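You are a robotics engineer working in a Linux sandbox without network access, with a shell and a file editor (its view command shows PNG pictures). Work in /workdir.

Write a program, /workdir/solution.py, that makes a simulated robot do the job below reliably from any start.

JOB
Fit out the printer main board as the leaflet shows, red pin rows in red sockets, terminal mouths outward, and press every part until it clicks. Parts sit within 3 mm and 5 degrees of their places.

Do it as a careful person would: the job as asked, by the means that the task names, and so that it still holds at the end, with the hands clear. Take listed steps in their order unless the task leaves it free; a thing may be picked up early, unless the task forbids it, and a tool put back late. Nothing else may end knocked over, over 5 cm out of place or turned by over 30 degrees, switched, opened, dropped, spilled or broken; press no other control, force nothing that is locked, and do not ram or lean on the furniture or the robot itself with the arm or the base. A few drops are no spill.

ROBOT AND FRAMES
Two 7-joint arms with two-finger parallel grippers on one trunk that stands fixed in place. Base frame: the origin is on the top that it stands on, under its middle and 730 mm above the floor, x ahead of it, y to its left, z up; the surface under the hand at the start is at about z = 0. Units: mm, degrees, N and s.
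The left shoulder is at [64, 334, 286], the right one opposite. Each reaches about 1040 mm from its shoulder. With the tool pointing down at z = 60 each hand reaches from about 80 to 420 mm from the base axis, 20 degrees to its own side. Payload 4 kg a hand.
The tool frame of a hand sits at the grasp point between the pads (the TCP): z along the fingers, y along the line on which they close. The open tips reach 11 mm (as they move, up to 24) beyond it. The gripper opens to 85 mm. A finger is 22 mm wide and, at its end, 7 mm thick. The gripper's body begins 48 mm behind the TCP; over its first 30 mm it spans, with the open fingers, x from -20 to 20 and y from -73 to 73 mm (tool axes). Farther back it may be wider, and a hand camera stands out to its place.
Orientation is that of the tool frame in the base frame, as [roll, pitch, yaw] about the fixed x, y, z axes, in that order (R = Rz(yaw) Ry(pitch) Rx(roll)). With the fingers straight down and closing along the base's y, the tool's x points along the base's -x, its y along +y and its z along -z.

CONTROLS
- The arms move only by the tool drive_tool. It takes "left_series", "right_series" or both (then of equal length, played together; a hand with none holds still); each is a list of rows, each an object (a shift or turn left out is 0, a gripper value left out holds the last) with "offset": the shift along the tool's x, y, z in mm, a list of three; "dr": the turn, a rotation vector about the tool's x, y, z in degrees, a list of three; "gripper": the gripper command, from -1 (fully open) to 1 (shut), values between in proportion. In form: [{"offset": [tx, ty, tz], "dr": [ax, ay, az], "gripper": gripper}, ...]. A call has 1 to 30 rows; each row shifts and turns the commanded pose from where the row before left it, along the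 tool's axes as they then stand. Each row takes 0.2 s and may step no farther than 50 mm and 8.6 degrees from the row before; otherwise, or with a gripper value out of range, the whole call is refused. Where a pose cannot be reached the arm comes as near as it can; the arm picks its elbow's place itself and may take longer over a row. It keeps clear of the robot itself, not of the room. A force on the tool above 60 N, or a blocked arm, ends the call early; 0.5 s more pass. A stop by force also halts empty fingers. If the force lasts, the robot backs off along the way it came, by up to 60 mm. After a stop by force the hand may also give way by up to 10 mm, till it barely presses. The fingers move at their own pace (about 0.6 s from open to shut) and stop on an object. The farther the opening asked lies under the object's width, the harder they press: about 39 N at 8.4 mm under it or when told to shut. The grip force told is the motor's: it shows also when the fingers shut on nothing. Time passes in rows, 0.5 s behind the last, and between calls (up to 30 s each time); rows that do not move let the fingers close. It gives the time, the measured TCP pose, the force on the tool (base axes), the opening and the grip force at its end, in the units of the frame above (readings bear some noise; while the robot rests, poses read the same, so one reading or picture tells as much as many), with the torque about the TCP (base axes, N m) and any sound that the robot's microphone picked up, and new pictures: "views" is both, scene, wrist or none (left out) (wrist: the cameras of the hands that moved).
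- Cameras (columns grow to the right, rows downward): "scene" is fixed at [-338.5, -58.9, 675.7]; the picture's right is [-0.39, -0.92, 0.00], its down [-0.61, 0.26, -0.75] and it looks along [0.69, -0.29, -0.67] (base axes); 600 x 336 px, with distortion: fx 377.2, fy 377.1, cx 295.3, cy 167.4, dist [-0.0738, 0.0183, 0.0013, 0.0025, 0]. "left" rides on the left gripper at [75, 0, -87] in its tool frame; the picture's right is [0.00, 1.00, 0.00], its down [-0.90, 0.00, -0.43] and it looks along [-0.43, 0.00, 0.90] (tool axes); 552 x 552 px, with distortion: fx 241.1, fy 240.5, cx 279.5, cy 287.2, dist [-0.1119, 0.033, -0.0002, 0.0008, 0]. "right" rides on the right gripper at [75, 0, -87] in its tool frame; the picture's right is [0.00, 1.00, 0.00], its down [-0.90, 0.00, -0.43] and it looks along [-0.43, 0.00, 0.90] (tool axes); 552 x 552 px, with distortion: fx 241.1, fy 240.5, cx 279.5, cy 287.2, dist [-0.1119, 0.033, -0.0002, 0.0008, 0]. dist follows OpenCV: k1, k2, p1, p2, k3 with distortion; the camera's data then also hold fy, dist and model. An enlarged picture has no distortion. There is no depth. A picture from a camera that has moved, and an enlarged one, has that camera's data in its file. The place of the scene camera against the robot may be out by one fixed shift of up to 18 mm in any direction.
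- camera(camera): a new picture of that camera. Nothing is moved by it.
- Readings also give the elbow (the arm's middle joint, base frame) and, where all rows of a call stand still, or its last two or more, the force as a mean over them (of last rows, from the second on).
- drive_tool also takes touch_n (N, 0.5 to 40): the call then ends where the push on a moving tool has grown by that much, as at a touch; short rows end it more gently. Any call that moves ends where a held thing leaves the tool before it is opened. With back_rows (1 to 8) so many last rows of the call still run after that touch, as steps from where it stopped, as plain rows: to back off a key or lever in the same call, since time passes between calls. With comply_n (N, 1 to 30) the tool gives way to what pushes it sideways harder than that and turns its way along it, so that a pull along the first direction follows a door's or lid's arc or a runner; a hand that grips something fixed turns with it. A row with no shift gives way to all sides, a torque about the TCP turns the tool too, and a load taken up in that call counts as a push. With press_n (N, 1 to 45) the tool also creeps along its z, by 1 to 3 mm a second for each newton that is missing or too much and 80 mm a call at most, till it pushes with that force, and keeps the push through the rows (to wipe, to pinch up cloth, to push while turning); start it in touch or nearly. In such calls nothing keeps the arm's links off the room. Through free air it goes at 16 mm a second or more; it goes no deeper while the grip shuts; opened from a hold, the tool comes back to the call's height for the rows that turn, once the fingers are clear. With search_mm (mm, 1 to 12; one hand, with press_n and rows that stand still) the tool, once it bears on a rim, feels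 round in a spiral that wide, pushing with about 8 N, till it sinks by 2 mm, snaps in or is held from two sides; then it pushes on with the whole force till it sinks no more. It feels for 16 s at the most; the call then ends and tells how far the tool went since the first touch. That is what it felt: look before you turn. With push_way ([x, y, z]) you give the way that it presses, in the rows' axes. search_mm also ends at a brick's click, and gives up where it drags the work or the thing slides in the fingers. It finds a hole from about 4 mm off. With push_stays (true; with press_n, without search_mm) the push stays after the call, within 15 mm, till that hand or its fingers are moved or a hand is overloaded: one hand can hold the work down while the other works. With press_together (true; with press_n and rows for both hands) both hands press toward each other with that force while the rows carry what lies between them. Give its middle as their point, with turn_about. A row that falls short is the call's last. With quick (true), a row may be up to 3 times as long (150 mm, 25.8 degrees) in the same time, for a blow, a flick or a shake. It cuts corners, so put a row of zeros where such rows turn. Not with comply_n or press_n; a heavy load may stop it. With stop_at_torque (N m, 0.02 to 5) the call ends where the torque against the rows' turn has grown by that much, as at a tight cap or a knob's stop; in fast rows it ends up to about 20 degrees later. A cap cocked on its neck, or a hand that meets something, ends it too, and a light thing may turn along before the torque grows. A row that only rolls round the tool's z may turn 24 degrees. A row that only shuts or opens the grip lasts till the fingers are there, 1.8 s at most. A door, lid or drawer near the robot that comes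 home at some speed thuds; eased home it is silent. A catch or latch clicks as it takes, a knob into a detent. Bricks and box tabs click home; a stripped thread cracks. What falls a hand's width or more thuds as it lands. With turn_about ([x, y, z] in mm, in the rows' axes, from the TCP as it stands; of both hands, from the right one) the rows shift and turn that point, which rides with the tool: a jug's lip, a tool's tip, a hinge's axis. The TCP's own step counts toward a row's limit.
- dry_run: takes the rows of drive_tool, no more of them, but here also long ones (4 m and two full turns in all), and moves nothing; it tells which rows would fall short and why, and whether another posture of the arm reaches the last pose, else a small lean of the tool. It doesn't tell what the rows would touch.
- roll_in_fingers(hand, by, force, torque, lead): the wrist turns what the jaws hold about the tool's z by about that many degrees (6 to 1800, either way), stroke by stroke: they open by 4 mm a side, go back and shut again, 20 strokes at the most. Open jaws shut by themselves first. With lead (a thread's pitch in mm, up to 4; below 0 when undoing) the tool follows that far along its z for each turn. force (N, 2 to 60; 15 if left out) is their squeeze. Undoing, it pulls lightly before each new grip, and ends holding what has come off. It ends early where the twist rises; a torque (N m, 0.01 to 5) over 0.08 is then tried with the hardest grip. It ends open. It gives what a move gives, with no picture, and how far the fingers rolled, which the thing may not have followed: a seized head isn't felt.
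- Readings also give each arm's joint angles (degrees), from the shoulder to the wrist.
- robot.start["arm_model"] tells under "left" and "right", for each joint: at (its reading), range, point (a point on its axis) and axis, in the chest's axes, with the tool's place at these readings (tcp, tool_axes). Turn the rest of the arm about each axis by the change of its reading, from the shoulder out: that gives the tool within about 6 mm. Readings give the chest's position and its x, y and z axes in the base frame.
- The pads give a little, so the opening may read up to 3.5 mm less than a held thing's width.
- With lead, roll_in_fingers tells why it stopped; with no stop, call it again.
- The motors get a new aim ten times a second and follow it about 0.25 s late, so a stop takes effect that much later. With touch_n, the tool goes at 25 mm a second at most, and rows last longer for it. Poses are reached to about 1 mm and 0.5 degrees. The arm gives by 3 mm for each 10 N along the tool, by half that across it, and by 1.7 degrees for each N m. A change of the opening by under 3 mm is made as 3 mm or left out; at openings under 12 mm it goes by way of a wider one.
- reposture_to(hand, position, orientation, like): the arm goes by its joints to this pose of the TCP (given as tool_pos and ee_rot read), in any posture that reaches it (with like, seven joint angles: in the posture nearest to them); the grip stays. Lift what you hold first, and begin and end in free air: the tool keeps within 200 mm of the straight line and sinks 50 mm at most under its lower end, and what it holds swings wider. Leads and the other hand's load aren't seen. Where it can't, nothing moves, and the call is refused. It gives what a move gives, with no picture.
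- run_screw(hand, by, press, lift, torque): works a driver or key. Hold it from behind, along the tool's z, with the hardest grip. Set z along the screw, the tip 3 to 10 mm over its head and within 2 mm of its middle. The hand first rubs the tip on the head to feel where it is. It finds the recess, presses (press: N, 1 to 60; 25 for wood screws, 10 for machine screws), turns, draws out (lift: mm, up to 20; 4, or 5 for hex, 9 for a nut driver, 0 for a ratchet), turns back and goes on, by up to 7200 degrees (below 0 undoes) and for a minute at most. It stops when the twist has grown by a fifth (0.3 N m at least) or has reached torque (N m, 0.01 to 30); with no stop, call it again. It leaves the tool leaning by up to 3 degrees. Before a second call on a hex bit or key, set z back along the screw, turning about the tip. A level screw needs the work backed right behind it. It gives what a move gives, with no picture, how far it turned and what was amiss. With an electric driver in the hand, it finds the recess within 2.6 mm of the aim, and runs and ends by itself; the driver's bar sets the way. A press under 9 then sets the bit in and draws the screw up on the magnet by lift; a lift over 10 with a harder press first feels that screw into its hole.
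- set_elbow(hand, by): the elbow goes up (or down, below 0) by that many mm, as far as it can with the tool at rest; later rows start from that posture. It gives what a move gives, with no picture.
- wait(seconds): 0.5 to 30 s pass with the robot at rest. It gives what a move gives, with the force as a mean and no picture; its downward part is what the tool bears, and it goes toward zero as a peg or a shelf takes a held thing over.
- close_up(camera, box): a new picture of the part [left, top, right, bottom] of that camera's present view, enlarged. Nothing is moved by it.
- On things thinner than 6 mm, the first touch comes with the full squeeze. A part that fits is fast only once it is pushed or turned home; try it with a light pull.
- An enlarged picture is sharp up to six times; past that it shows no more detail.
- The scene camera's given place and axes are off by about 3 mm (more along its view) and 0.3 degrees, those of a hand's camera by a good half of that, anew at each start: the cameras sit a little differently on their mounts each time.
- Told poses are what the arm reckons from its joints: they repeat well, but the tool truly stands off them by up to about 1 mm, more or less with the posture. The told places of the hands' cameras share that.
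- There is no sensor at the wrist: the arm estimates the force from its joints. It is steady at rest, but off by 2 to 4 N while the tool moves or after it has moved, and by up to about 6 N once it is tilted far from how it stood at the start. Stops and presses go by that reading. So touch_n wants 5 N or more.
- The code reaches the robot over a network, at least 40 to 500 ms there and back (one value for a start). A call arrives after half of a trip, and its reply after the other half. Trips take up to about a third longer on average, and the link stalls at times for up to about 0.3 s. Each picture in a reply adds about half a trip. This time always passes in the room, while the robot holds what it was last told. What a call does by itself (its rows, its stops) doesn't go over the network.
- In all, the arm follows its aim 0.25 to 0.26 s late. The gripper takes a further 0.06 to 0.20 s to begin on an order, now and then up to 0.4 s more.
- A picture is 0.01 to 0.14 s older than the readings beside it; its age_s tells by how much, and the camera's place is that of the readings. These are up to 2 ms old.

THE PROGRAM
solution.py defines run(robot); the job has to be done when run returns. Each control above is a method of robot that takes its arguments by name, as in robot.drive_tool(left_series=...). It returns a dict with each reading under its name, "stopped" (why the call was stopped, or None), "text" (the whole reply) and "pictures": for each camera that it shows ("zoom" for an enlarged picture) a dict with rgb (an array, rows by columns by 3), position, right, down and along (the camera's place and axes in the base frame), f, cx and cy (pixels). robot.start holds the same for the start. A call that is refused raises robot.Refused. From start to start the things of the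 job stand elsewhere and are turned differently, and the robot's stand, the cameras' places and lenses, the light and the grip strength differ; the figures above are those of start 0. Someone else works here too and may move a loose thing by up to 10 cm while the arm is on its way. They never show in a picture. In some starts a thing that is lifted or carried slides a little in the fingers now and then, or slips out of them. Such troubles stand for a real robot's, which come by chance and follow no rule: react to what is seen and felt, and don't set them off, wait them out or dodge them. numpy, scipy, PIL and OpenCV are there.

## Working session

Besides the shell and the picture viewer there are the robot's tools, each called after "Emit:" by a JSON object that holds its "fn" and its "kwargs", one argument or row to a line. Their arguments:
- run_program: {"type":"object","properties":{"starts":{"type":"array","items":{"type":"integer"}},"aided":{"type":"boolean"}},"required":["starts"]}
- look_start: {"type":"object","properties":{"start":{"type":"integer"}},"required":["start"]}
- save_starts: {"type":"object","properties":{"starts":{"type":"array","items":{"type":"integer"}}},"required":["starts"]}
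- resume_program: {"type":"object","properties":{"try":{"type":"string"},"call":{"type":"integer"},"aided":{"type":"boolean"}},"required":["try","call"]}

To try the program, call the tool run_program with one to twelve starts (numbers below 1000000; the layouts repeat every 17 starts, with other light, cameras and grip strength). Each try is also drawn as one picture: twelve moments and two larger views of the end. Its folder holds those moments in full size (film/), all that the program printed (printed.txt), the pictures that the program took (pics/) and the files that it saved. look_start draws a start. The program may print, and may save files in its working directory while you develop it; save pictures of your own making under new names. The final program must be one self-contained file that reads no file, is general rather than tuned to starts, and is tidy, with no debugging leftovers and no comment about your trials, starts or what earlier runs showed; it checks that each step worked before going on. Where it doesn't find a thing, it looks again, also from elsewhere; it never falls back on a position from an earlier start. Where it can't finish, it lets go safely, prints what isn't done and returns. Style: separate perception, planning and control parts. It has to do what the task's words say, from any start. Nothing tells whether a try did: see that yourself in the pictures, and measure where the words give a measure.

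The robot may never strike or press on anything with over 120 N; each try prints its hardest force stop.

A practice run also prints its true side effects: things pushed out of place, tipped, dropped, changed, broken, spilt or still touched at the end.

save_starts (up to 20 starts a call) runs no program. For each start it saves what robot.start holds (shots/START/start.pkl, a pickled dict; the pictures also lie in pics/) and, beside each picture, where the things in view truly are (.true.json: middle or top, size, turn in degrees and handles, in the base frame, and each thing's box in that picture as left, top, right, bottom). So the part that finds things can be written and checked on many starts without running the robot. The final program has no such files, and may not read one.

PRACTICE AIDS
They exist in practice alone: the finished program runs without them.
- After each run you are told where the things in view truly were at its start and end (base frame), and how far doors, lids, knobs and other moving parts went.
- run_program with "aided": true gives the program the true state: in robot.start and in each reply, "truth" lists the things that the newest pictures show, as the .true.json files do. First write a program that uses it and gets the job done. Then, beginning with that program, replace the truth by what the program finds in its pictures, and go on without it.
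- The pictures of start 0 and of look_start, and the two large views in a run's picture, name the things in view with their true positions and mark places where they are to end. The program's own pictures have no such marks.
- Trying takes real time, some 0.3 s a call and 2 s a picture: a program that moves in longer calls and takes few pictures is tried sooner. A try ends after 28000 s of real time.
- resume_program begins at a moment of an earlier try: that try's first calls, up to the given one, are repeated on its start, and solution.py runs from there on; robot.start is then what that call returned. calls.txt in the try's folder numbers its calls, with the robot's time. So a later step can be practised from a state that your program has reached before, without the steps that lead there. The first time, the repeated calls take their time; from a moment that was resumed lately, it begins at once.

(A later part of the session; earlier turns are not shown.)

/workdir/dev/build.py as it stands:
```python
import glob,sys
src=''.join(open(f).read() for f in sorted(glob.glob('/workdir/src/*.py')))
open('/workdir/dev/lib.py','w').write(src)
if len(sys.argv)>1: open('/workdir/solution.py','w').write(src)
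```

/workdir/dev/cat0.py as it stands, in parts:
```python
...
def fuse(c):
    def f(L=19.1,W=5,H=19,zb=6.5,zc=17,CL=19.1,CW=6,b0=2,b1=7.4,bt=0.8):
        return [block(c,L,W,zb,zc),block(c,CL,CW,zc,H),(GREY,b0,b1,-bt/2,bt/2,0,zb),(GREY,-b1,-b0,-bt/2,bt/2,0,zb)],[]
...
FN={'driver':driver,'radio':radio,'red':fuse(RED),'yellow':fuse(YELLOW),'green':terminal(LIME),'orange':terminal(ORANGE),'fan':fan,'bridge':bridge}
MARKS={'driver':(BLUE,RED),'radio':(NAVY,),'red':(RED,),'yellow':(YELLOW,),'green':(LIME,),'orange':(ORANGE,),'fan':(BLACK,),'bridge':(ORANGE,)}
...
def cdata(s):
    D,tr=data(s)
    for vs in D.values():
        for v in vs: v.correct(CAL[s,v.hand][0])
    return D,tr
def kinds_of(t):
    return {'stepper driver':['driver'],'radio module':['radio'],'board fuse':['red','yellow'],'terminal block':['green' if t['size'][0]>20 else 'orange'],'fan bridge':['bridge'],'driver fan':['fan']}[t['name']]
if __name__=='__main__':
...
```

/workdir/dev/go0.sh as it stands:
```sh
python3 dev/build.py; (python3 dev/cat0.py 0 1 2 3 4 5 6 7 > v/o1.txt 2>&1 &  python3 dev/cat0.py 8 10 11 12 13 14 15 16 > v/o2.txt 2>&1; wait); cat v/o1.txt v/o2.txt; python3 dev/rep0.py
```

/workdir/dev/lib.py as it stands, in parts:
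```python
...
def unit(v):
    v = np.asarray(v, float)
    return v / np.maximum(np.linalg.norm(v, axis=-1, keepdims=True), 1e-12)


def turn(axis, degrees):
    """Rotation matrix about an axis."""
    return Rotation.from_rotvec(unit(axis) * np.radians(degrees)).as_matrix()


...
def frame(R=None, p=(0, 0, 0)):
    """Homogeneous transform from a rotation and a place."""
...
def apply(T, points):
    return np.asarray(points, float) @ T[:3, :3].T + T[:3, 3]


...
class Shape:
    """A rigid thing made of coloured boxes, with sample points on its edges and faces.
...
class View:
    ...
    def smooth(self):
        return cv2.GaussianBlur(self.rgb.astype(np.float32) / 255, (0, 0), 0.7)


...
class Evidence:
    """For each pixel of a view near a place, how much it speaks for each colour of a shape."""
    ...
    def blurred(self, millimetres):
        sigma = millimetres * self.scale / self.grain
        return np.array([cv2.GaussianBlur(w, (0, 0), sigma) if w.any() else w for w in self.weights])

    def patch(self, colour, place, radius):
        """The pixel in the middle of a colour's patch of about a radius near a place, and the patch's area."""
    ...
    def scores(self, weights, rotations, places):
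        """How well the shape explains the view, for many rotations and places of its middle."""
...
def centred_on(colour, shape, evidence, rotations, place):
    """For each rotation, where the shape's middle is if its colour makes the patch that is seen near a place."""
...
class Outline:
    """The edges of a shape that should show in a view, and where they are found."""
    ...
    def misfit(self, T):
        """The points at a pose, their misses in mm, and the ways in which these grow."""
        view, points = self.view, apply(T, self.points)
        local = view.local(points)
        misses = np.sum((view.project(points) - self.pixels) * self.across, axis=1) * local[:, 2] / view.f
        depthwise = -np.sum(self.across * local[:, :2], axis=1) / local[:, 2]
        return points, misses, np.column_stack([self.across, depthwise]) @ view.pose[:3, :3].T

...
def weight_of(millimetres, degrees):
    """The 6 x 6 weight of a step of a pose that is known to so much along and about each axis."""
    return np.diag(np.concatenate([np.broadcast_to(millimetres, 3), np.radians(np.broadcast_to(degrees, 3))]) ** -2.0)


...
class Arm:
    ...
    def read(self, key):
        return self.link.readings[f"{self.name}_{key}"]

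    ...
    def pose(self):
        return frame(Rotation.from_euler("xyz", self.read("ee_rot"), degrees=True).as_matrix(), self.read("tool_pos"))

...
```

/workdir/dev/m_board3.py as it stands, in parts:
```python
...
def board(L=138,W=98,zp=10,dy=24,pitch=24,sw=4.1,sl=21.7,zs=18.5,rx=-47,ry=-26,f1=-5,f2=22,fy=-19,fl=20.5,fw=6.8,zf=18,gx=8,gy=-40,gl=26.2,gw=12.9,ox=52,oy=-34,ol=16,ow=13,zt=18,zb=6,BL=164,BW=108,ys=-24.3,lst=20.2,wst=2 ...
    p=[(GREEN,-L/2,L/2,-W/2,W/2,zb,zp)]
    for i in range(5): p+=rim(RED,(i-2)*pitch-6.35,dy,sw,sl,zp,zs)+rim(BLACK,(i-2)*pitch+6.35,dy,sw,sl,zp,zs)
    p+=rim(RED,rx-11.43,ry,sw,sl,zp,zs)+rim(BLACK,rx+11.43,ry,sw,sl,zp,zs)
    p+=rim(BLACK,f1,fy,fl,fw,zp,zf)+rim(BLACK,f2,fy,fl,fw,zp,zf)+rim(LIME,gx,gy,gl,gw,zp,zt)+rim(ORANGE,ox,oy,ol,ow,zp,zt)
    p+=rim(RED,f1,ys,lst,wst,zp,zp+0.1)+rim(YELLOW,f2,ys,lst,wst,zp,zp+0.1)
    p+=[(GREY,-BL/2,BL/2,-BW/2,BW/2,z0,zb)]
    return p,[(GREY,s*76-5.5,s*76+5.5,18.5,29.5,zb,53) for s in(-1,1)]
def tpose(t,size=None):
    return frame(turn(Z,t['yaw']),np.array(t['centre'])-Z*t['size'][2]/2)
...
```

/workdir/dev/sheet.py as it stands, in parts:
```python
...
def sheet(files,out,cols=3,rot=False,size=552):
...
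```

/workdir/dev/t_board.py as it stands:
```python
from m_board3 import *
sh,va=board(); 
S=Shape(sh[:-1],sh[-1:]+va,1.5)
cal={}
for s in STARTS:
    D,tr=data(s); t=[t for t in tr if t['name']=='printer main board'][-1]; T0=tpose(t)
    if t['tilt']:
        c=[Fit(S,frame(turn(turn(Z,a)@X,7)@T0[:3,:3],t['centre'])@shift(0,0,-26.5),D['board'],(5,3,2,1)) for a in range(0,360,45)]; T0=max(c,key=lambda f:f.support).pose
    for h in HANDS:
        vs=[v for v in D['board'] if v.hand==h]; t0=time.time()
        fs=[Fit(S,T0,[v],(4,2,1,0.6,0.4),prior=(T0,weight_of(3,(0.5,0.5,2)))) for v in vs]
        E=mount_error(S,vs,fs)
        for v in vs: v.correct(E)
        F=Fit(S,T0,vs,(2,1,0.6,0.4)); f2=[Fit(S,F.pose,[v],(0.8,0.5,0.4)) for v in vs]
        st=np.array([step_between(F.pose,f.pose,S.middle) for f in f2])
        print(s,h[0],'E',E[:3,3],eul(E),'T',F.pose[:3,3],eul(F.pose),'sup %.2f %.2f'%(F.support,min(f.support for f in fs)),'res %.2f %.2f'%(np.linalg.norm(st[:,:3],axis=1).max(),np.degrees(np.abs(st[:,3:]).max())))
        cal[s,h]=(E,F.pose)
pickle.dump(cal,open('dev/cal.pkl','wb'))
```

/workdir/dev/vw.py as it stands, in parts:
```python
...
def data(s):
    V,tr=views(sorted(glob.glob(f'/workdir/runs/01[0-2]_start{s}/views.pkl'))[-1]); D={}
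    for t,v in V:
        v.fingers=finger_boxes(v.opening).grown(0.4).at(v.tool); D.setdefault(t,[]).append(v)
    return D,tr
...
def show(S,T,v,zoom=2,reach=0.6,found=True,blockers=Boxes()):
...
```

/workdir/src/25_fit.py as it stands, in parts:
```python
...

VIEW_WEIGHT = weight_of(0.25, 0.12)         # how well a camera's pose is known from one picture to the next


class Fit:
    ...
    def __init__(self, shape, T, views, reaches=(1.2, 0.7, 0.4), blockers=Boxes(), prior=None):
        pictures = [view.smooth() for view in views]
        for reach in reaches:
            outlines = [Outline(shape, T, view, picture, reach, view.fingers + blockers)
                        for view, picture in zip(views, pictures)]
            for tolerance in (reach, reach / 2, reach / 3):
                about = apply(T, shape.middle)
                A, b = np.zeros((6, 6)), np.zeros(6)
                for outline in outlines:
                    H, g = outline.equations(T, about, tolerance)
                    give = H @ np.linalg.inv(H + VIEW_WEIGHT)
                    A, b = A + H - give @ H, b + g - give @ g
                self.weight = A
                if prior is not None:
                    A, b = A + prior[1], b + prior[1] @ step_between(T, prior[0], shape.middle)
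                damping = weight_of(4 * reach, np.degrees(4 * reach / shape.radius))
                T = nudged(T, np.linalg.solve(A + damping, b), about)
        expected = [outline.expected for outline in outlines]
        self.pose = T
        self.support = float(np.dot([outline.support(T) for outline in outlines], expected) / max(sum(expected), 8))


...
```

View /workdir/v/a.png

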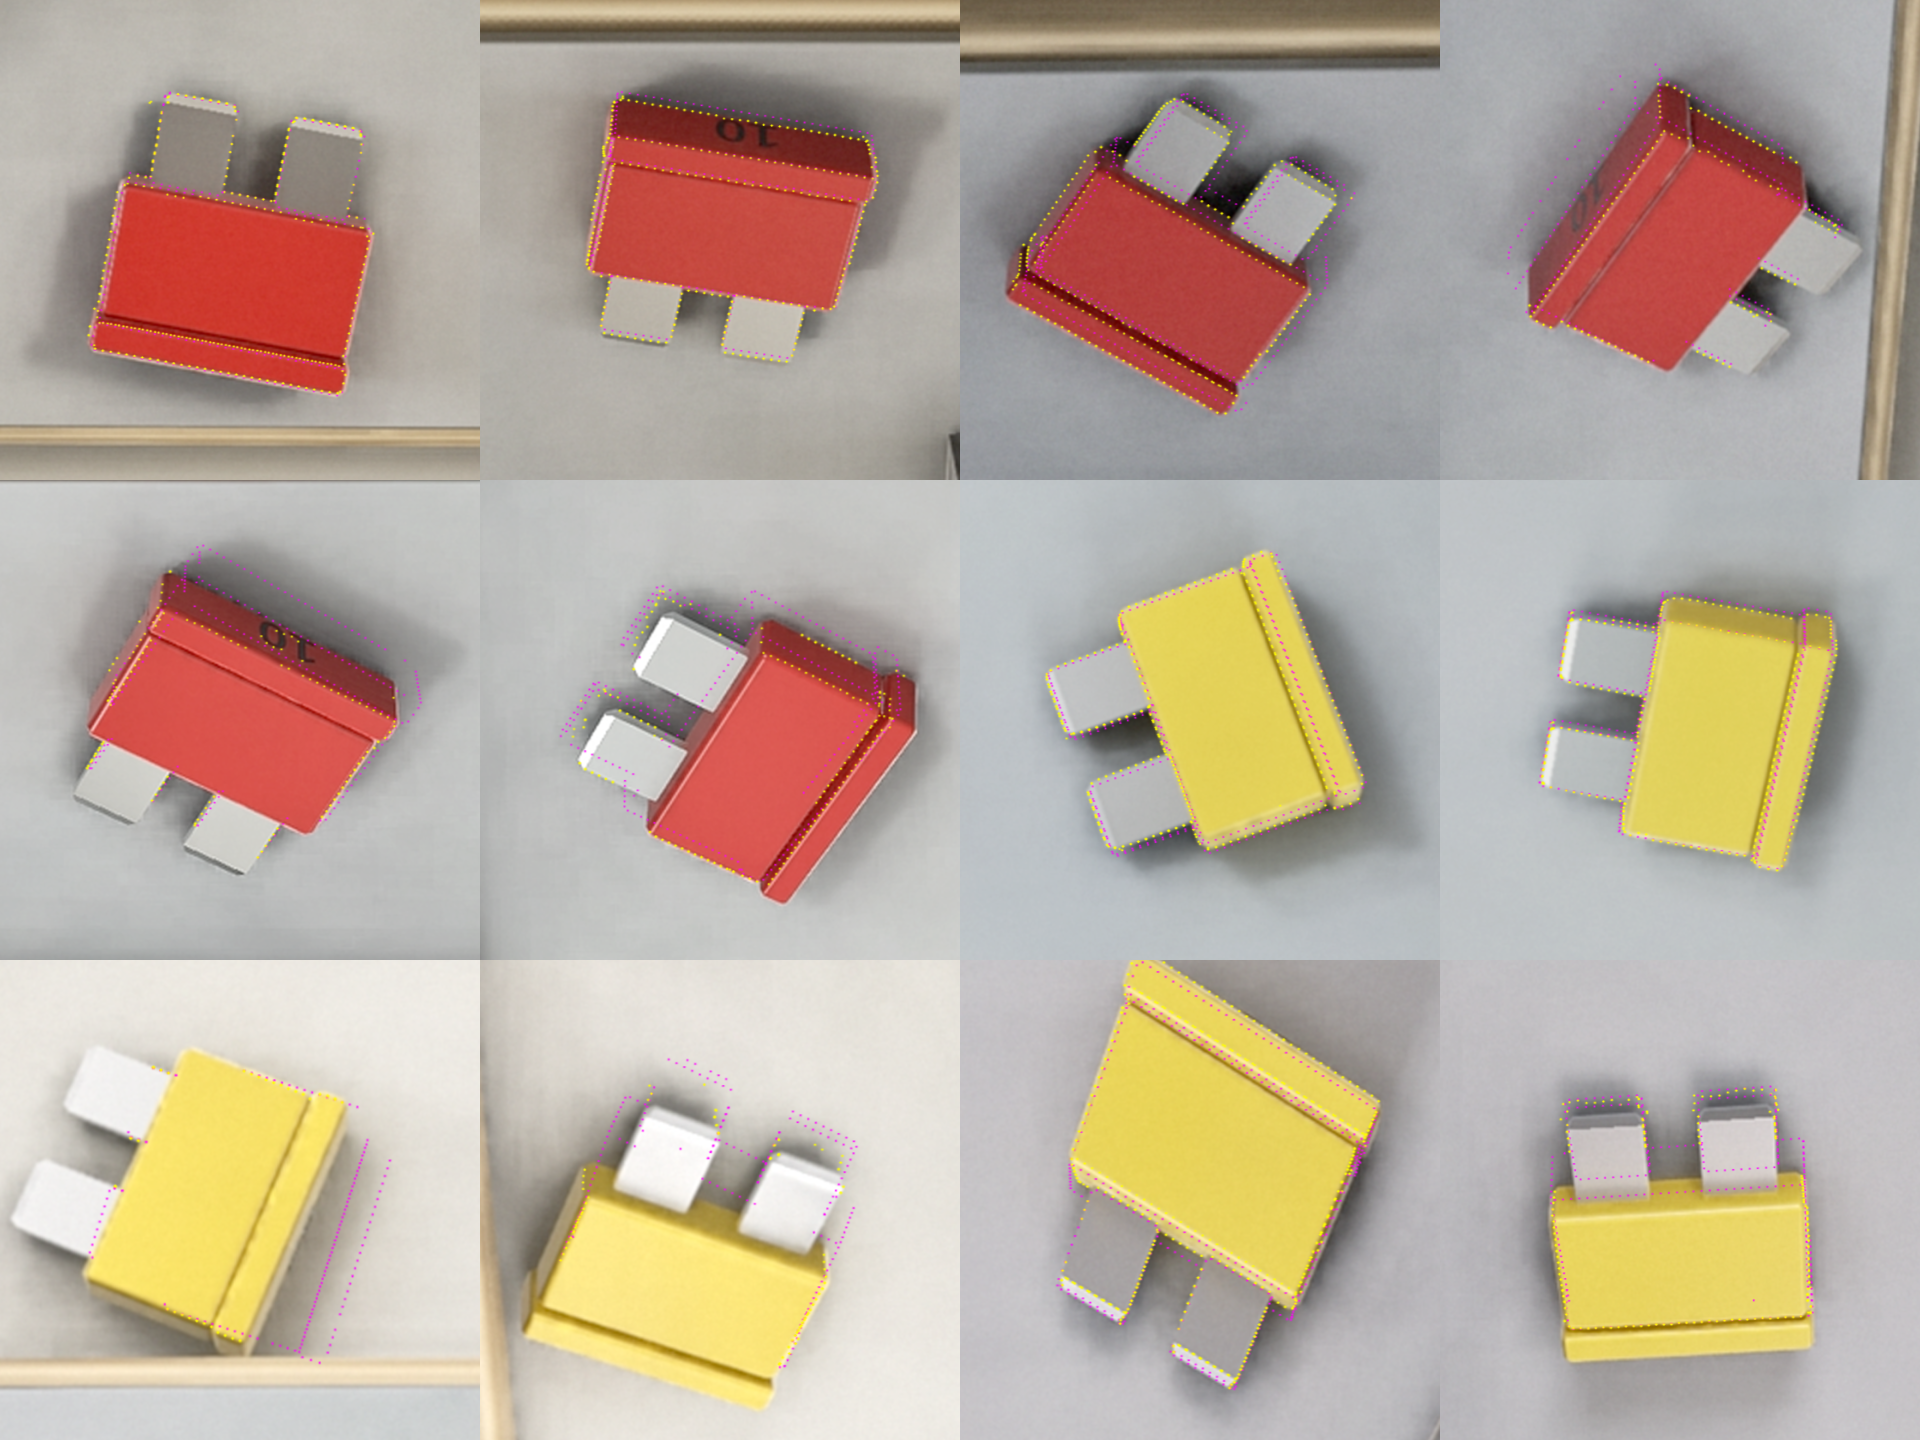

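```bash
cd /workdir && export OMP_NUM_THREADS=1 && cat > dev/dbg.py <<'EOF'
from dim2 import *
for kind,s in(('yellow',11),('red',7)):
  S=Shape(*FN[kind](L=18.5,W=4.5,CL=19,CW=6),1.0); D,tr=cdata(s)
  for tag,vs in D.items():
    if isinstance(tag,tuple) and tag[0]=='board fuse':
        t=[t for t in tr if (t['name'],tuple(t['centre']))==tag][0]; c=np.array(t['centre']); ev=[Evidence(v,S,c) for v in vs]
        pa=[e.patch(MARKS[kind][0],c,12) for e in ev]
        if pa[0][1]<20: continue
        print(t,[v.hand for v in vs],pa, tri([(v,p[0]) for v,p in zip(vs,pa)]))
        R=np.array([turn(Z,t['yaw']+a)@turn(X,sg*87) for a in(0,90,180,270) for sg in (1,-1)])
        p=centred_on(MARKS[kind][0],S,ev,R,c); sc=sum(e.scores(e.blurred(.5),R,p) for e in ev); print(p-c,sc)
EOF
python3 dev/dbg.py
```

```text
{'name': 'board fuse', 'centre': [207.0, -382.0, 2.0], 'size': [19.0, 6.0, 19.0], 'yaw': -158.0, 'tilt': 87, 'foot_top_z': [-1.0, 6.0]} ['right', 'right'] [(array([295.04, 277.36]), np.float32(221.66301)), (array([268.85, 311.21]), np.float32(192.2476))] (array([ 205.13, -379.1 ,    3.62]), [[-0.4, 1.2], [1.3, 0.5]])
[[-0.75 -0.39  0.64]
 [-2.98  5.99  1.7 ]
 [ 1.41  4.24  1.37]
 [-5.05  1.64  1.38]
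 [-2.95  6.    1.84]
 [-0.71 -0.35  0.7 ]
 [-5.04  1.59  1.44]
 [ 1.41  4.17  1.42]] [629.75 598.67 186.21 252.19 571.66 629.21 237.4  172.85]
{'name': 'board fuse', 'centre': [341.0, -185.0, 14.0], 'size': [19.0, 6.0, 19.0], 'yaw': -78.0, 'tilt': 87, 'foot_top_z': [11.0, 18.0]} ['left', 'left'] [(array([252.03, 290.77]), np.float32(236.4408)), (array([246.15, 250.91]), np.float32(254.71617))] (array([ 336.29, -185.3 ,   15.13]), [[-1.2, -2.0], [-1.7, 1.6]])
[[-1.1   0.4   0.82]
 [-8.13 -1.08  0.84]
 [-5.42  3.27  0.78]
 [-3.97 -3.67  1.01]
 [-8.18 -1.13  0.81]
 [-1.15  0.38  0.8 ]
 [-3.95 -3.72  1.05]
 [-5.42  3.17  0.72]] [833.53 805.82 313.68 360.77 812.24 843.08 361.68 294.29]
```

```bash
cd /workdir && export OMP_NUM_THREADS=1 && cat >> dev/dbg.py <<'EOF'
        i=sc.argmax(); T=frame(R[i],p[i]-R[i]@S.middle); T0=T
        for v in vs:
            o=Outline(S,T,v,v.smooth(),3,v.fingers); m=o.misfit(T)[1]; print(len(m),o.weights.sum(),np.histogram(m,np.arange(-4,4.1,.5),weights=o.weights)[0].round(0))
        for r in (3,2,1,.6,.4):
            f=Fit(S,T,vs,(r,),prior=(T0,weight_of(3,1.0))); T=f.pose; print(r,apply(T,S.middle)-c,f.support)
EOF
python3 dev/dbg.py | grep -v '^ \?\[\|^{'
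```

```text
169 116.7219943486154 [ 0.  0.  0.  1.  0.  2. 12. 27. 46. 28.  0.  0.  0.  0.  0.  0.]
212 101.16696329675615 [ 0.  0.  0.  0.  0.  5.  9. 26. 33. 23.  4.  1.  0.  0.  0.  0.]
3 [-3.86  1.22 -7.86] 0.23781554656386106
2 [ -6.     3.59 -11.25] 0.17163528278638623
1 [ -5.72   3.72 -10.29] 0.15719157138872977
0.6 [-5.33  3.54 -9.47] 0.18980006263559498
0.4 [-5.12  3.35 -9.  ] 0.19255407943461728
214 127.1617850260809 [ 0.  0.  0.  0.  0.  1. 11. 68. 32. 14.  0.  1.  0.  0.  0.  0.]
175 117.39980618018889 [ 0.  0.  0.  0.  0.  2. 20. 46. 45.  4.  0.  0.  0.  0.  0.  0.]
3 [-0.69 -1.36 -2.08] 0.05910001894467214
2 [-0.87 -1.7  -2.71] 0.036164991400185066
1 [-0.68 -1.26 -2.2 ] 0.10838913159628737
0.6 [-0.54 -1.1  -1.99] 0.15657366085959443
0.4 [-0.54 -1.08 -2.08] 0.17249927489301034
```

```bash
cd /workdir && export OMP_NUM_THREADS=1 && python3 - <<'EOF'
s=open('src/25_fit.py').read()
s=s.replace('''VIEW_WEIGHT = weight_of(0.25, 0.12)         # how well a camera's pose is known from one picture to the next

''','''def view_weight(view, place, radius):
    """How far one view can be trusted at best: the arm is not exact, and a thing's size tells little of its range."""
    spread = np.linalg.inv(weight_of(0.25, np.hypot(0.12, 6 / radius)))
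    spread[:3, :3] += np.outer(*[(place - view.eye) * 0.2 / radius] * 2)
    return np.linalg.inv(spread)

''')
s=s.replace("np.linalg.inv(H + VIEW_WEIGHT)","np.linalg.inv(H + view_weight(outline.view, about, shape.radius))")
open('src/25_fit.py','w').write(s)
s=open('dev/cat0.py').read()
s=s.replace("def f(L=19.1,W=5,H=19,zb=6.5,zc=17,CL=19.1,CW=6,b0=2,b1=7.4,bt=0.8)","def f(L=18.5,W=4.5,H=19,zb=6.5,zc=16.8,CL=18.8,CW=6,b0=2,b1=7.3,bt=0.8)")
open('dev/cat0.py','w').write(s)
EOF
python3 dev/build.py; python3 dev/t_board.py | cut -c1-150 | awk 'NR%3==0'
(python3 dev/dim2.py red:87:L,W,H,zb,zc,CL,CW,b0,b1,bt green:90:L,W,H,pl,pw,zp,py fan:0:L,H radio:0:zh,zp,zt,W,L,cw,cl,H,cy > v/o1.txt 2>&1 & python3 dev/dim2.py yellow:87:L,W,H,zb,zc,CL,CW,b0,b1,bt orange:90:L,W,H,pl,pw,zp,py  driver:104:zh,zp,zt,W,L,hw,hl,stub,sw,sl,H > v/o2.txt 2>&1; wait); cat v/o1.txt v/o2.txt | grep -v 'sqrt' | cut -c1-230
```

```text
1 l E [-2.69 -0.42 -2.6 ] [-0.08 -0.06  0.02] T [ 261.77 -248.17   10.69] [  0.15   0.11 -44.98] sup 0.31 0.21 res 1.12 0.50
2 r E [ 0.58  0.43 -0.11] [-0.05  0.01 -0.03] T [ 263.01 -249.31   12.92] [  0.06   0.01 -45.12] sup 0.47 0.38 res 0.20 0.12
4 l E [-0.07 -0.32 -0.17] [-0.05 -0.    0.09] T [ 257.61 -238.61   12.51] [  0.06   0.02 -46.07] sup 0.26 0.15 res 0.39 0.23
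5 r E [ 0.42  1.34 -0.75] [-0.11 -0.    0.23] T [ 263.45 -249.11   13.14] [  0.07   0.08 -45.09] sup 0.33 0.29 res 0.73 0.27
7 l E [0.44 1.6  0.72] [-0.05  0.09 -0.01] T [ 270.97 -235.69   12.48] [  0.15  -0.08 -44.6 ] sup 0.41 0.32 res 0.29 0.33
8 r E [-1.29 -2.38  5.56] [ 0.   -0.08  0.18] T [ 263.47 -249.12    8.92] [  0.33   0.04 -45.33] sup 0.19 0.14 res 1.13 0.29
11 l E [ 0.03  0.11 -0.99] [ 0.07 -0.01  0.09] T [ 279.37 -195.03   12.28] [ -0.1    0.05 132.52] sup 0.50 0.45 res 0.40 0.11
12 r E [ 0.06  0.53 -1.92] [-0.01 -0.06  0.24] T [ 262.39 -249.29   12.45] [ -0.14  -0.25 -45.02] sup 0.39 0.39 res 0.63 0.17
14 l E [-0.59 -0.26  1.02] [0.09 0.02 0.06] T [ 299.02 -230.46   12.28] [  0.04  -0.24 -45.5 ] sup 0.45 0.41 res 0.48 0.16
15 r E [ 1.41 -1.26  1.25] [0.01 0.12 0.17] T [ 262.87 -248.45   12.87] [  0.07   0.03 -45.07] sup 0.43 0.40 res 0.44 0.13
red [(2, 0.76), (3, 0.72), (10, 0.69), (15, 0.69), (11, 0.67), (13, 0.65), (3, 0.62), (1, 0.62), (6, 0.6), (16, 0.59), (7, 0.59), (5, 0.56), (12, 0.51), (4, 0.44), (14, 0.41)]
red L=18.20 W=3.77 H=18.78 zb=6.67 zc=16.70 CL=18.74 CW=5.21 b0=1.93 b1=7.26 bt=0.53 tilts [86.83 86.9  86.58 86.88 87.37 87.89 87.1  87.65] z [14.57 15.26 14.45  3.18 14.48 14.73 15.85  3.06]
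green [(0, 0.84), (16, 0.75), (10, 0.73), (3, 0.7), (11, 0.69), (12, 0.68), (13, 0.67), (15, 0.64), (8, 0.58), (5, 0.53), (1, 0.45), (14, 0.42), (4, 0.34)]
green L=23.96 W=12.76 H=20.50 pl=22.28 pw=9.02 zp=6.84 py=0.09 tilts [90.03 91.08 90.15 91.59 90.99 91.58 89.94 90.16] z [18.19 20.14 17.63 18.89 18.48 18.78 17.68 18.98]
fan [(10, 0.75), (13, 0.72), (8, 0.72), (15, 0.71), (16, 0.69), (3, 0.66), (11, 0.58), (1, 0.57), (7, 0.57), (12, 0.55), (6, 0.49)]
fan L=39.73 H=13.58 tilts [0.38 0.14 0.09 0.33 0.61 0.36 0.05 0.09] z [19.11 18.89 16.29  8.14 19.12  7.11  6.27 19.22]
radio [(8, 0.83), (2, 0.76), (15, 0.75), (11, 0.66), (13, 0.56), (6, 0.56), (1, 0.55), (3, 0.36), (12, 0.29)]
radio zh=6.11 zp=8.44 zt=10.22 W=25.71 L=33.71 cw=13.91 cl=16.86 H=13.19 cy=-0.49 tilts [0.53 0.26 0.29 0.33 0.47 0.45 0.62 0.25] z [19.11 19.89 19.9  19.39 19.11 20.19 17.79 19.58]
yellow [(16, 0.71), (3, 0.66), (15, 0.62), (6, 0.59), (5, 0.57), (14, 0.57), (13, 0.54), (10, 0.53), (1, 0.5), (11, 0.48), (2, 0.47), (7, 0.45), (4, 0.44), (12, 0.41), (8, 0.18)]
yellow L=18.54 W=3.61 H=18.98 zb=6.65 zc=16.60 CL=18.87 CW=4.99 b0=1.94 b1=7.27 bt=0.04 tilts [88.48 86.9  87.01 90.02 87.83 87.32 87.31 87.53] z [14.18 14.51 14.96  3.52 14.74 14.23 15.22 14.04]
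orange [(2, 0.8), (6, 0.77), (11, 0.76), (15, 0.74), (7, 0.71), (14, 0.67), (0, 0.67), (5, 0.62), (4, 0.62), (1, 0.59), (10, 0.59), (8, 0.46), (12, 0.45), (13, 0.29)]
orange L=13.74 W=12.50 H=20.36 pl=12.07 pw=9.13 zp=6.76 py=0.15 tilts [89.3  90.55 90.75 90.54 90.52 90.08 90.56 88.98] z [19.26 20.33 18.02  7.06  6.41  5.74 17.38 19.46]
driver [(11, 0.8), (16, 0.78), (11, 0.78), (15, 0.77), (8, 0.76), (11, 0.76), (5, 0.75), (13, 0.75), (15, 0.75), (1, 0.74), (5, 0.74), (2, 0.73), (10, 0.73), (0, 0.73), (8, 0.73), (12, 0.72), (6, 0.71), (15, 0.71), (10, 0.71), (2,
driver zh=6.03 zp=8.48 zt=10.07 W=15.05 L=20.21 hw=2.31 hl=20.21 stub=1.35 sw=9.11 sl=12.95 H=21.98 tilts [104.21 104.29 104.34 104.45 104.43 104.44 104.44 104.55] z [19.38 20.3  19.33 20.16 19.44 19.63 20.01 19.64]
```

```bash
cd /workdir && export OMP_NUM_THREADS=1 && cat > dev/dbg.py <<'EOF'
from m_board3 import *
sh,va=board(); 
S=Shape(sh[:-1],sh[-1:]+va,1.5); ims=[]
for s,h in((8,'right'),(1,'left'),(4,'left')):
    D,tr=data(s); t=[t for t in tr if t['name']=='printer main board'][-1]; T0=tpose(t)
    vs=[v for v in D['board'] if v.hand==h]
    fs=[Fit(S,T0,[v],(4,2,1,0.6,0.4),prior=(T0,weight_of(3,(0.5,0.5,2)))) for v in vs]
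    for v,f in zip(vs,fs):
        print(s,f.pose[:3,3],eul(f.pose),round(f.support,2),unit(v.eye-T0[:3,3]),np.sqrt(np.diag(np.linalg.inv(f.weight)))[:3])
        if s==8 or len(ims)<6: ims.append(show(S,f.pose,v,1.2,0.6))
sheet(ims,'v/a.png',3,size=662)
EOF
python3 dev/dbg.py
```

```text
8 [ 263.28 -247.61   15.82] [  0.05  -0.08 -45.14] 0.14 [0.16 0.16 0.97] [0.3  0.29 0.49]
8 [ 263.89 -252.1    14.54] [  0.5   -0.02 -45.07] 0.24 [ 0.48 -0.48  0.74] [0.39 0.4  0.5 ]
8 [ 263.71 -245.84   14.55] [ -0.04   0.09 -45.15] 0.33 [-0.17  0.64  0.75] [0.27 0.38 0.39]
8 [ 266.24 -250.14   14.71] [ -0.01   0.07 -45.1 ] 0.3 [0.65 0.17 0.74] [0.41 0.28 0.42]
1 [ 259.48 -246.12    8.62] [  0.18  -0.03 -44.94] 0.39 [-0.13 -0.45  0.88] [0.27 0.35 0.5 ]
1 [ 259.52 -246.82    9.63] [  0.27  -0.12 -44.94] 0.21 [0.13 0.49 0.86] [0.27 0.38 0.56]
1 [ 259.3  -250.55    9.49] [  0.27  -0.01 -44.94] 0.25 [ 0.64 -0.17  0.75] [0.4  0.27 0.39]
1 [ 260.05 -250.38    8.58] [  0.3   -0.31 -44.96] 0.35 [-0.36  0.35  0.87] [0.32 0.32 0.51]
4 [ 257.55 -238.27   12.58] [  0.02  -0.15 -45.97] 0.28 [-0.12 -0.45  0.88] [0.27 0.34 0.5 ]
4 [ 257.42 -238.75   12.53] [ -0.05   0.06 -46.  ] 0.38 [-0.43  0.43  0.79] [0.37 0.37 0.51]
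4 [ 257.44 -238.84   12.52] [  0.14   0.05 -46.06] 0.29 [0.43 0.43 0.8 ] [0.32 0.32 0.4 ]
4 [ 257.48 -238.81   12.05] [ -0.14   0.01 -46.  ] 0.15 [ 0.46 -0.12  0.88] [0.35 0.27 0.49]
```

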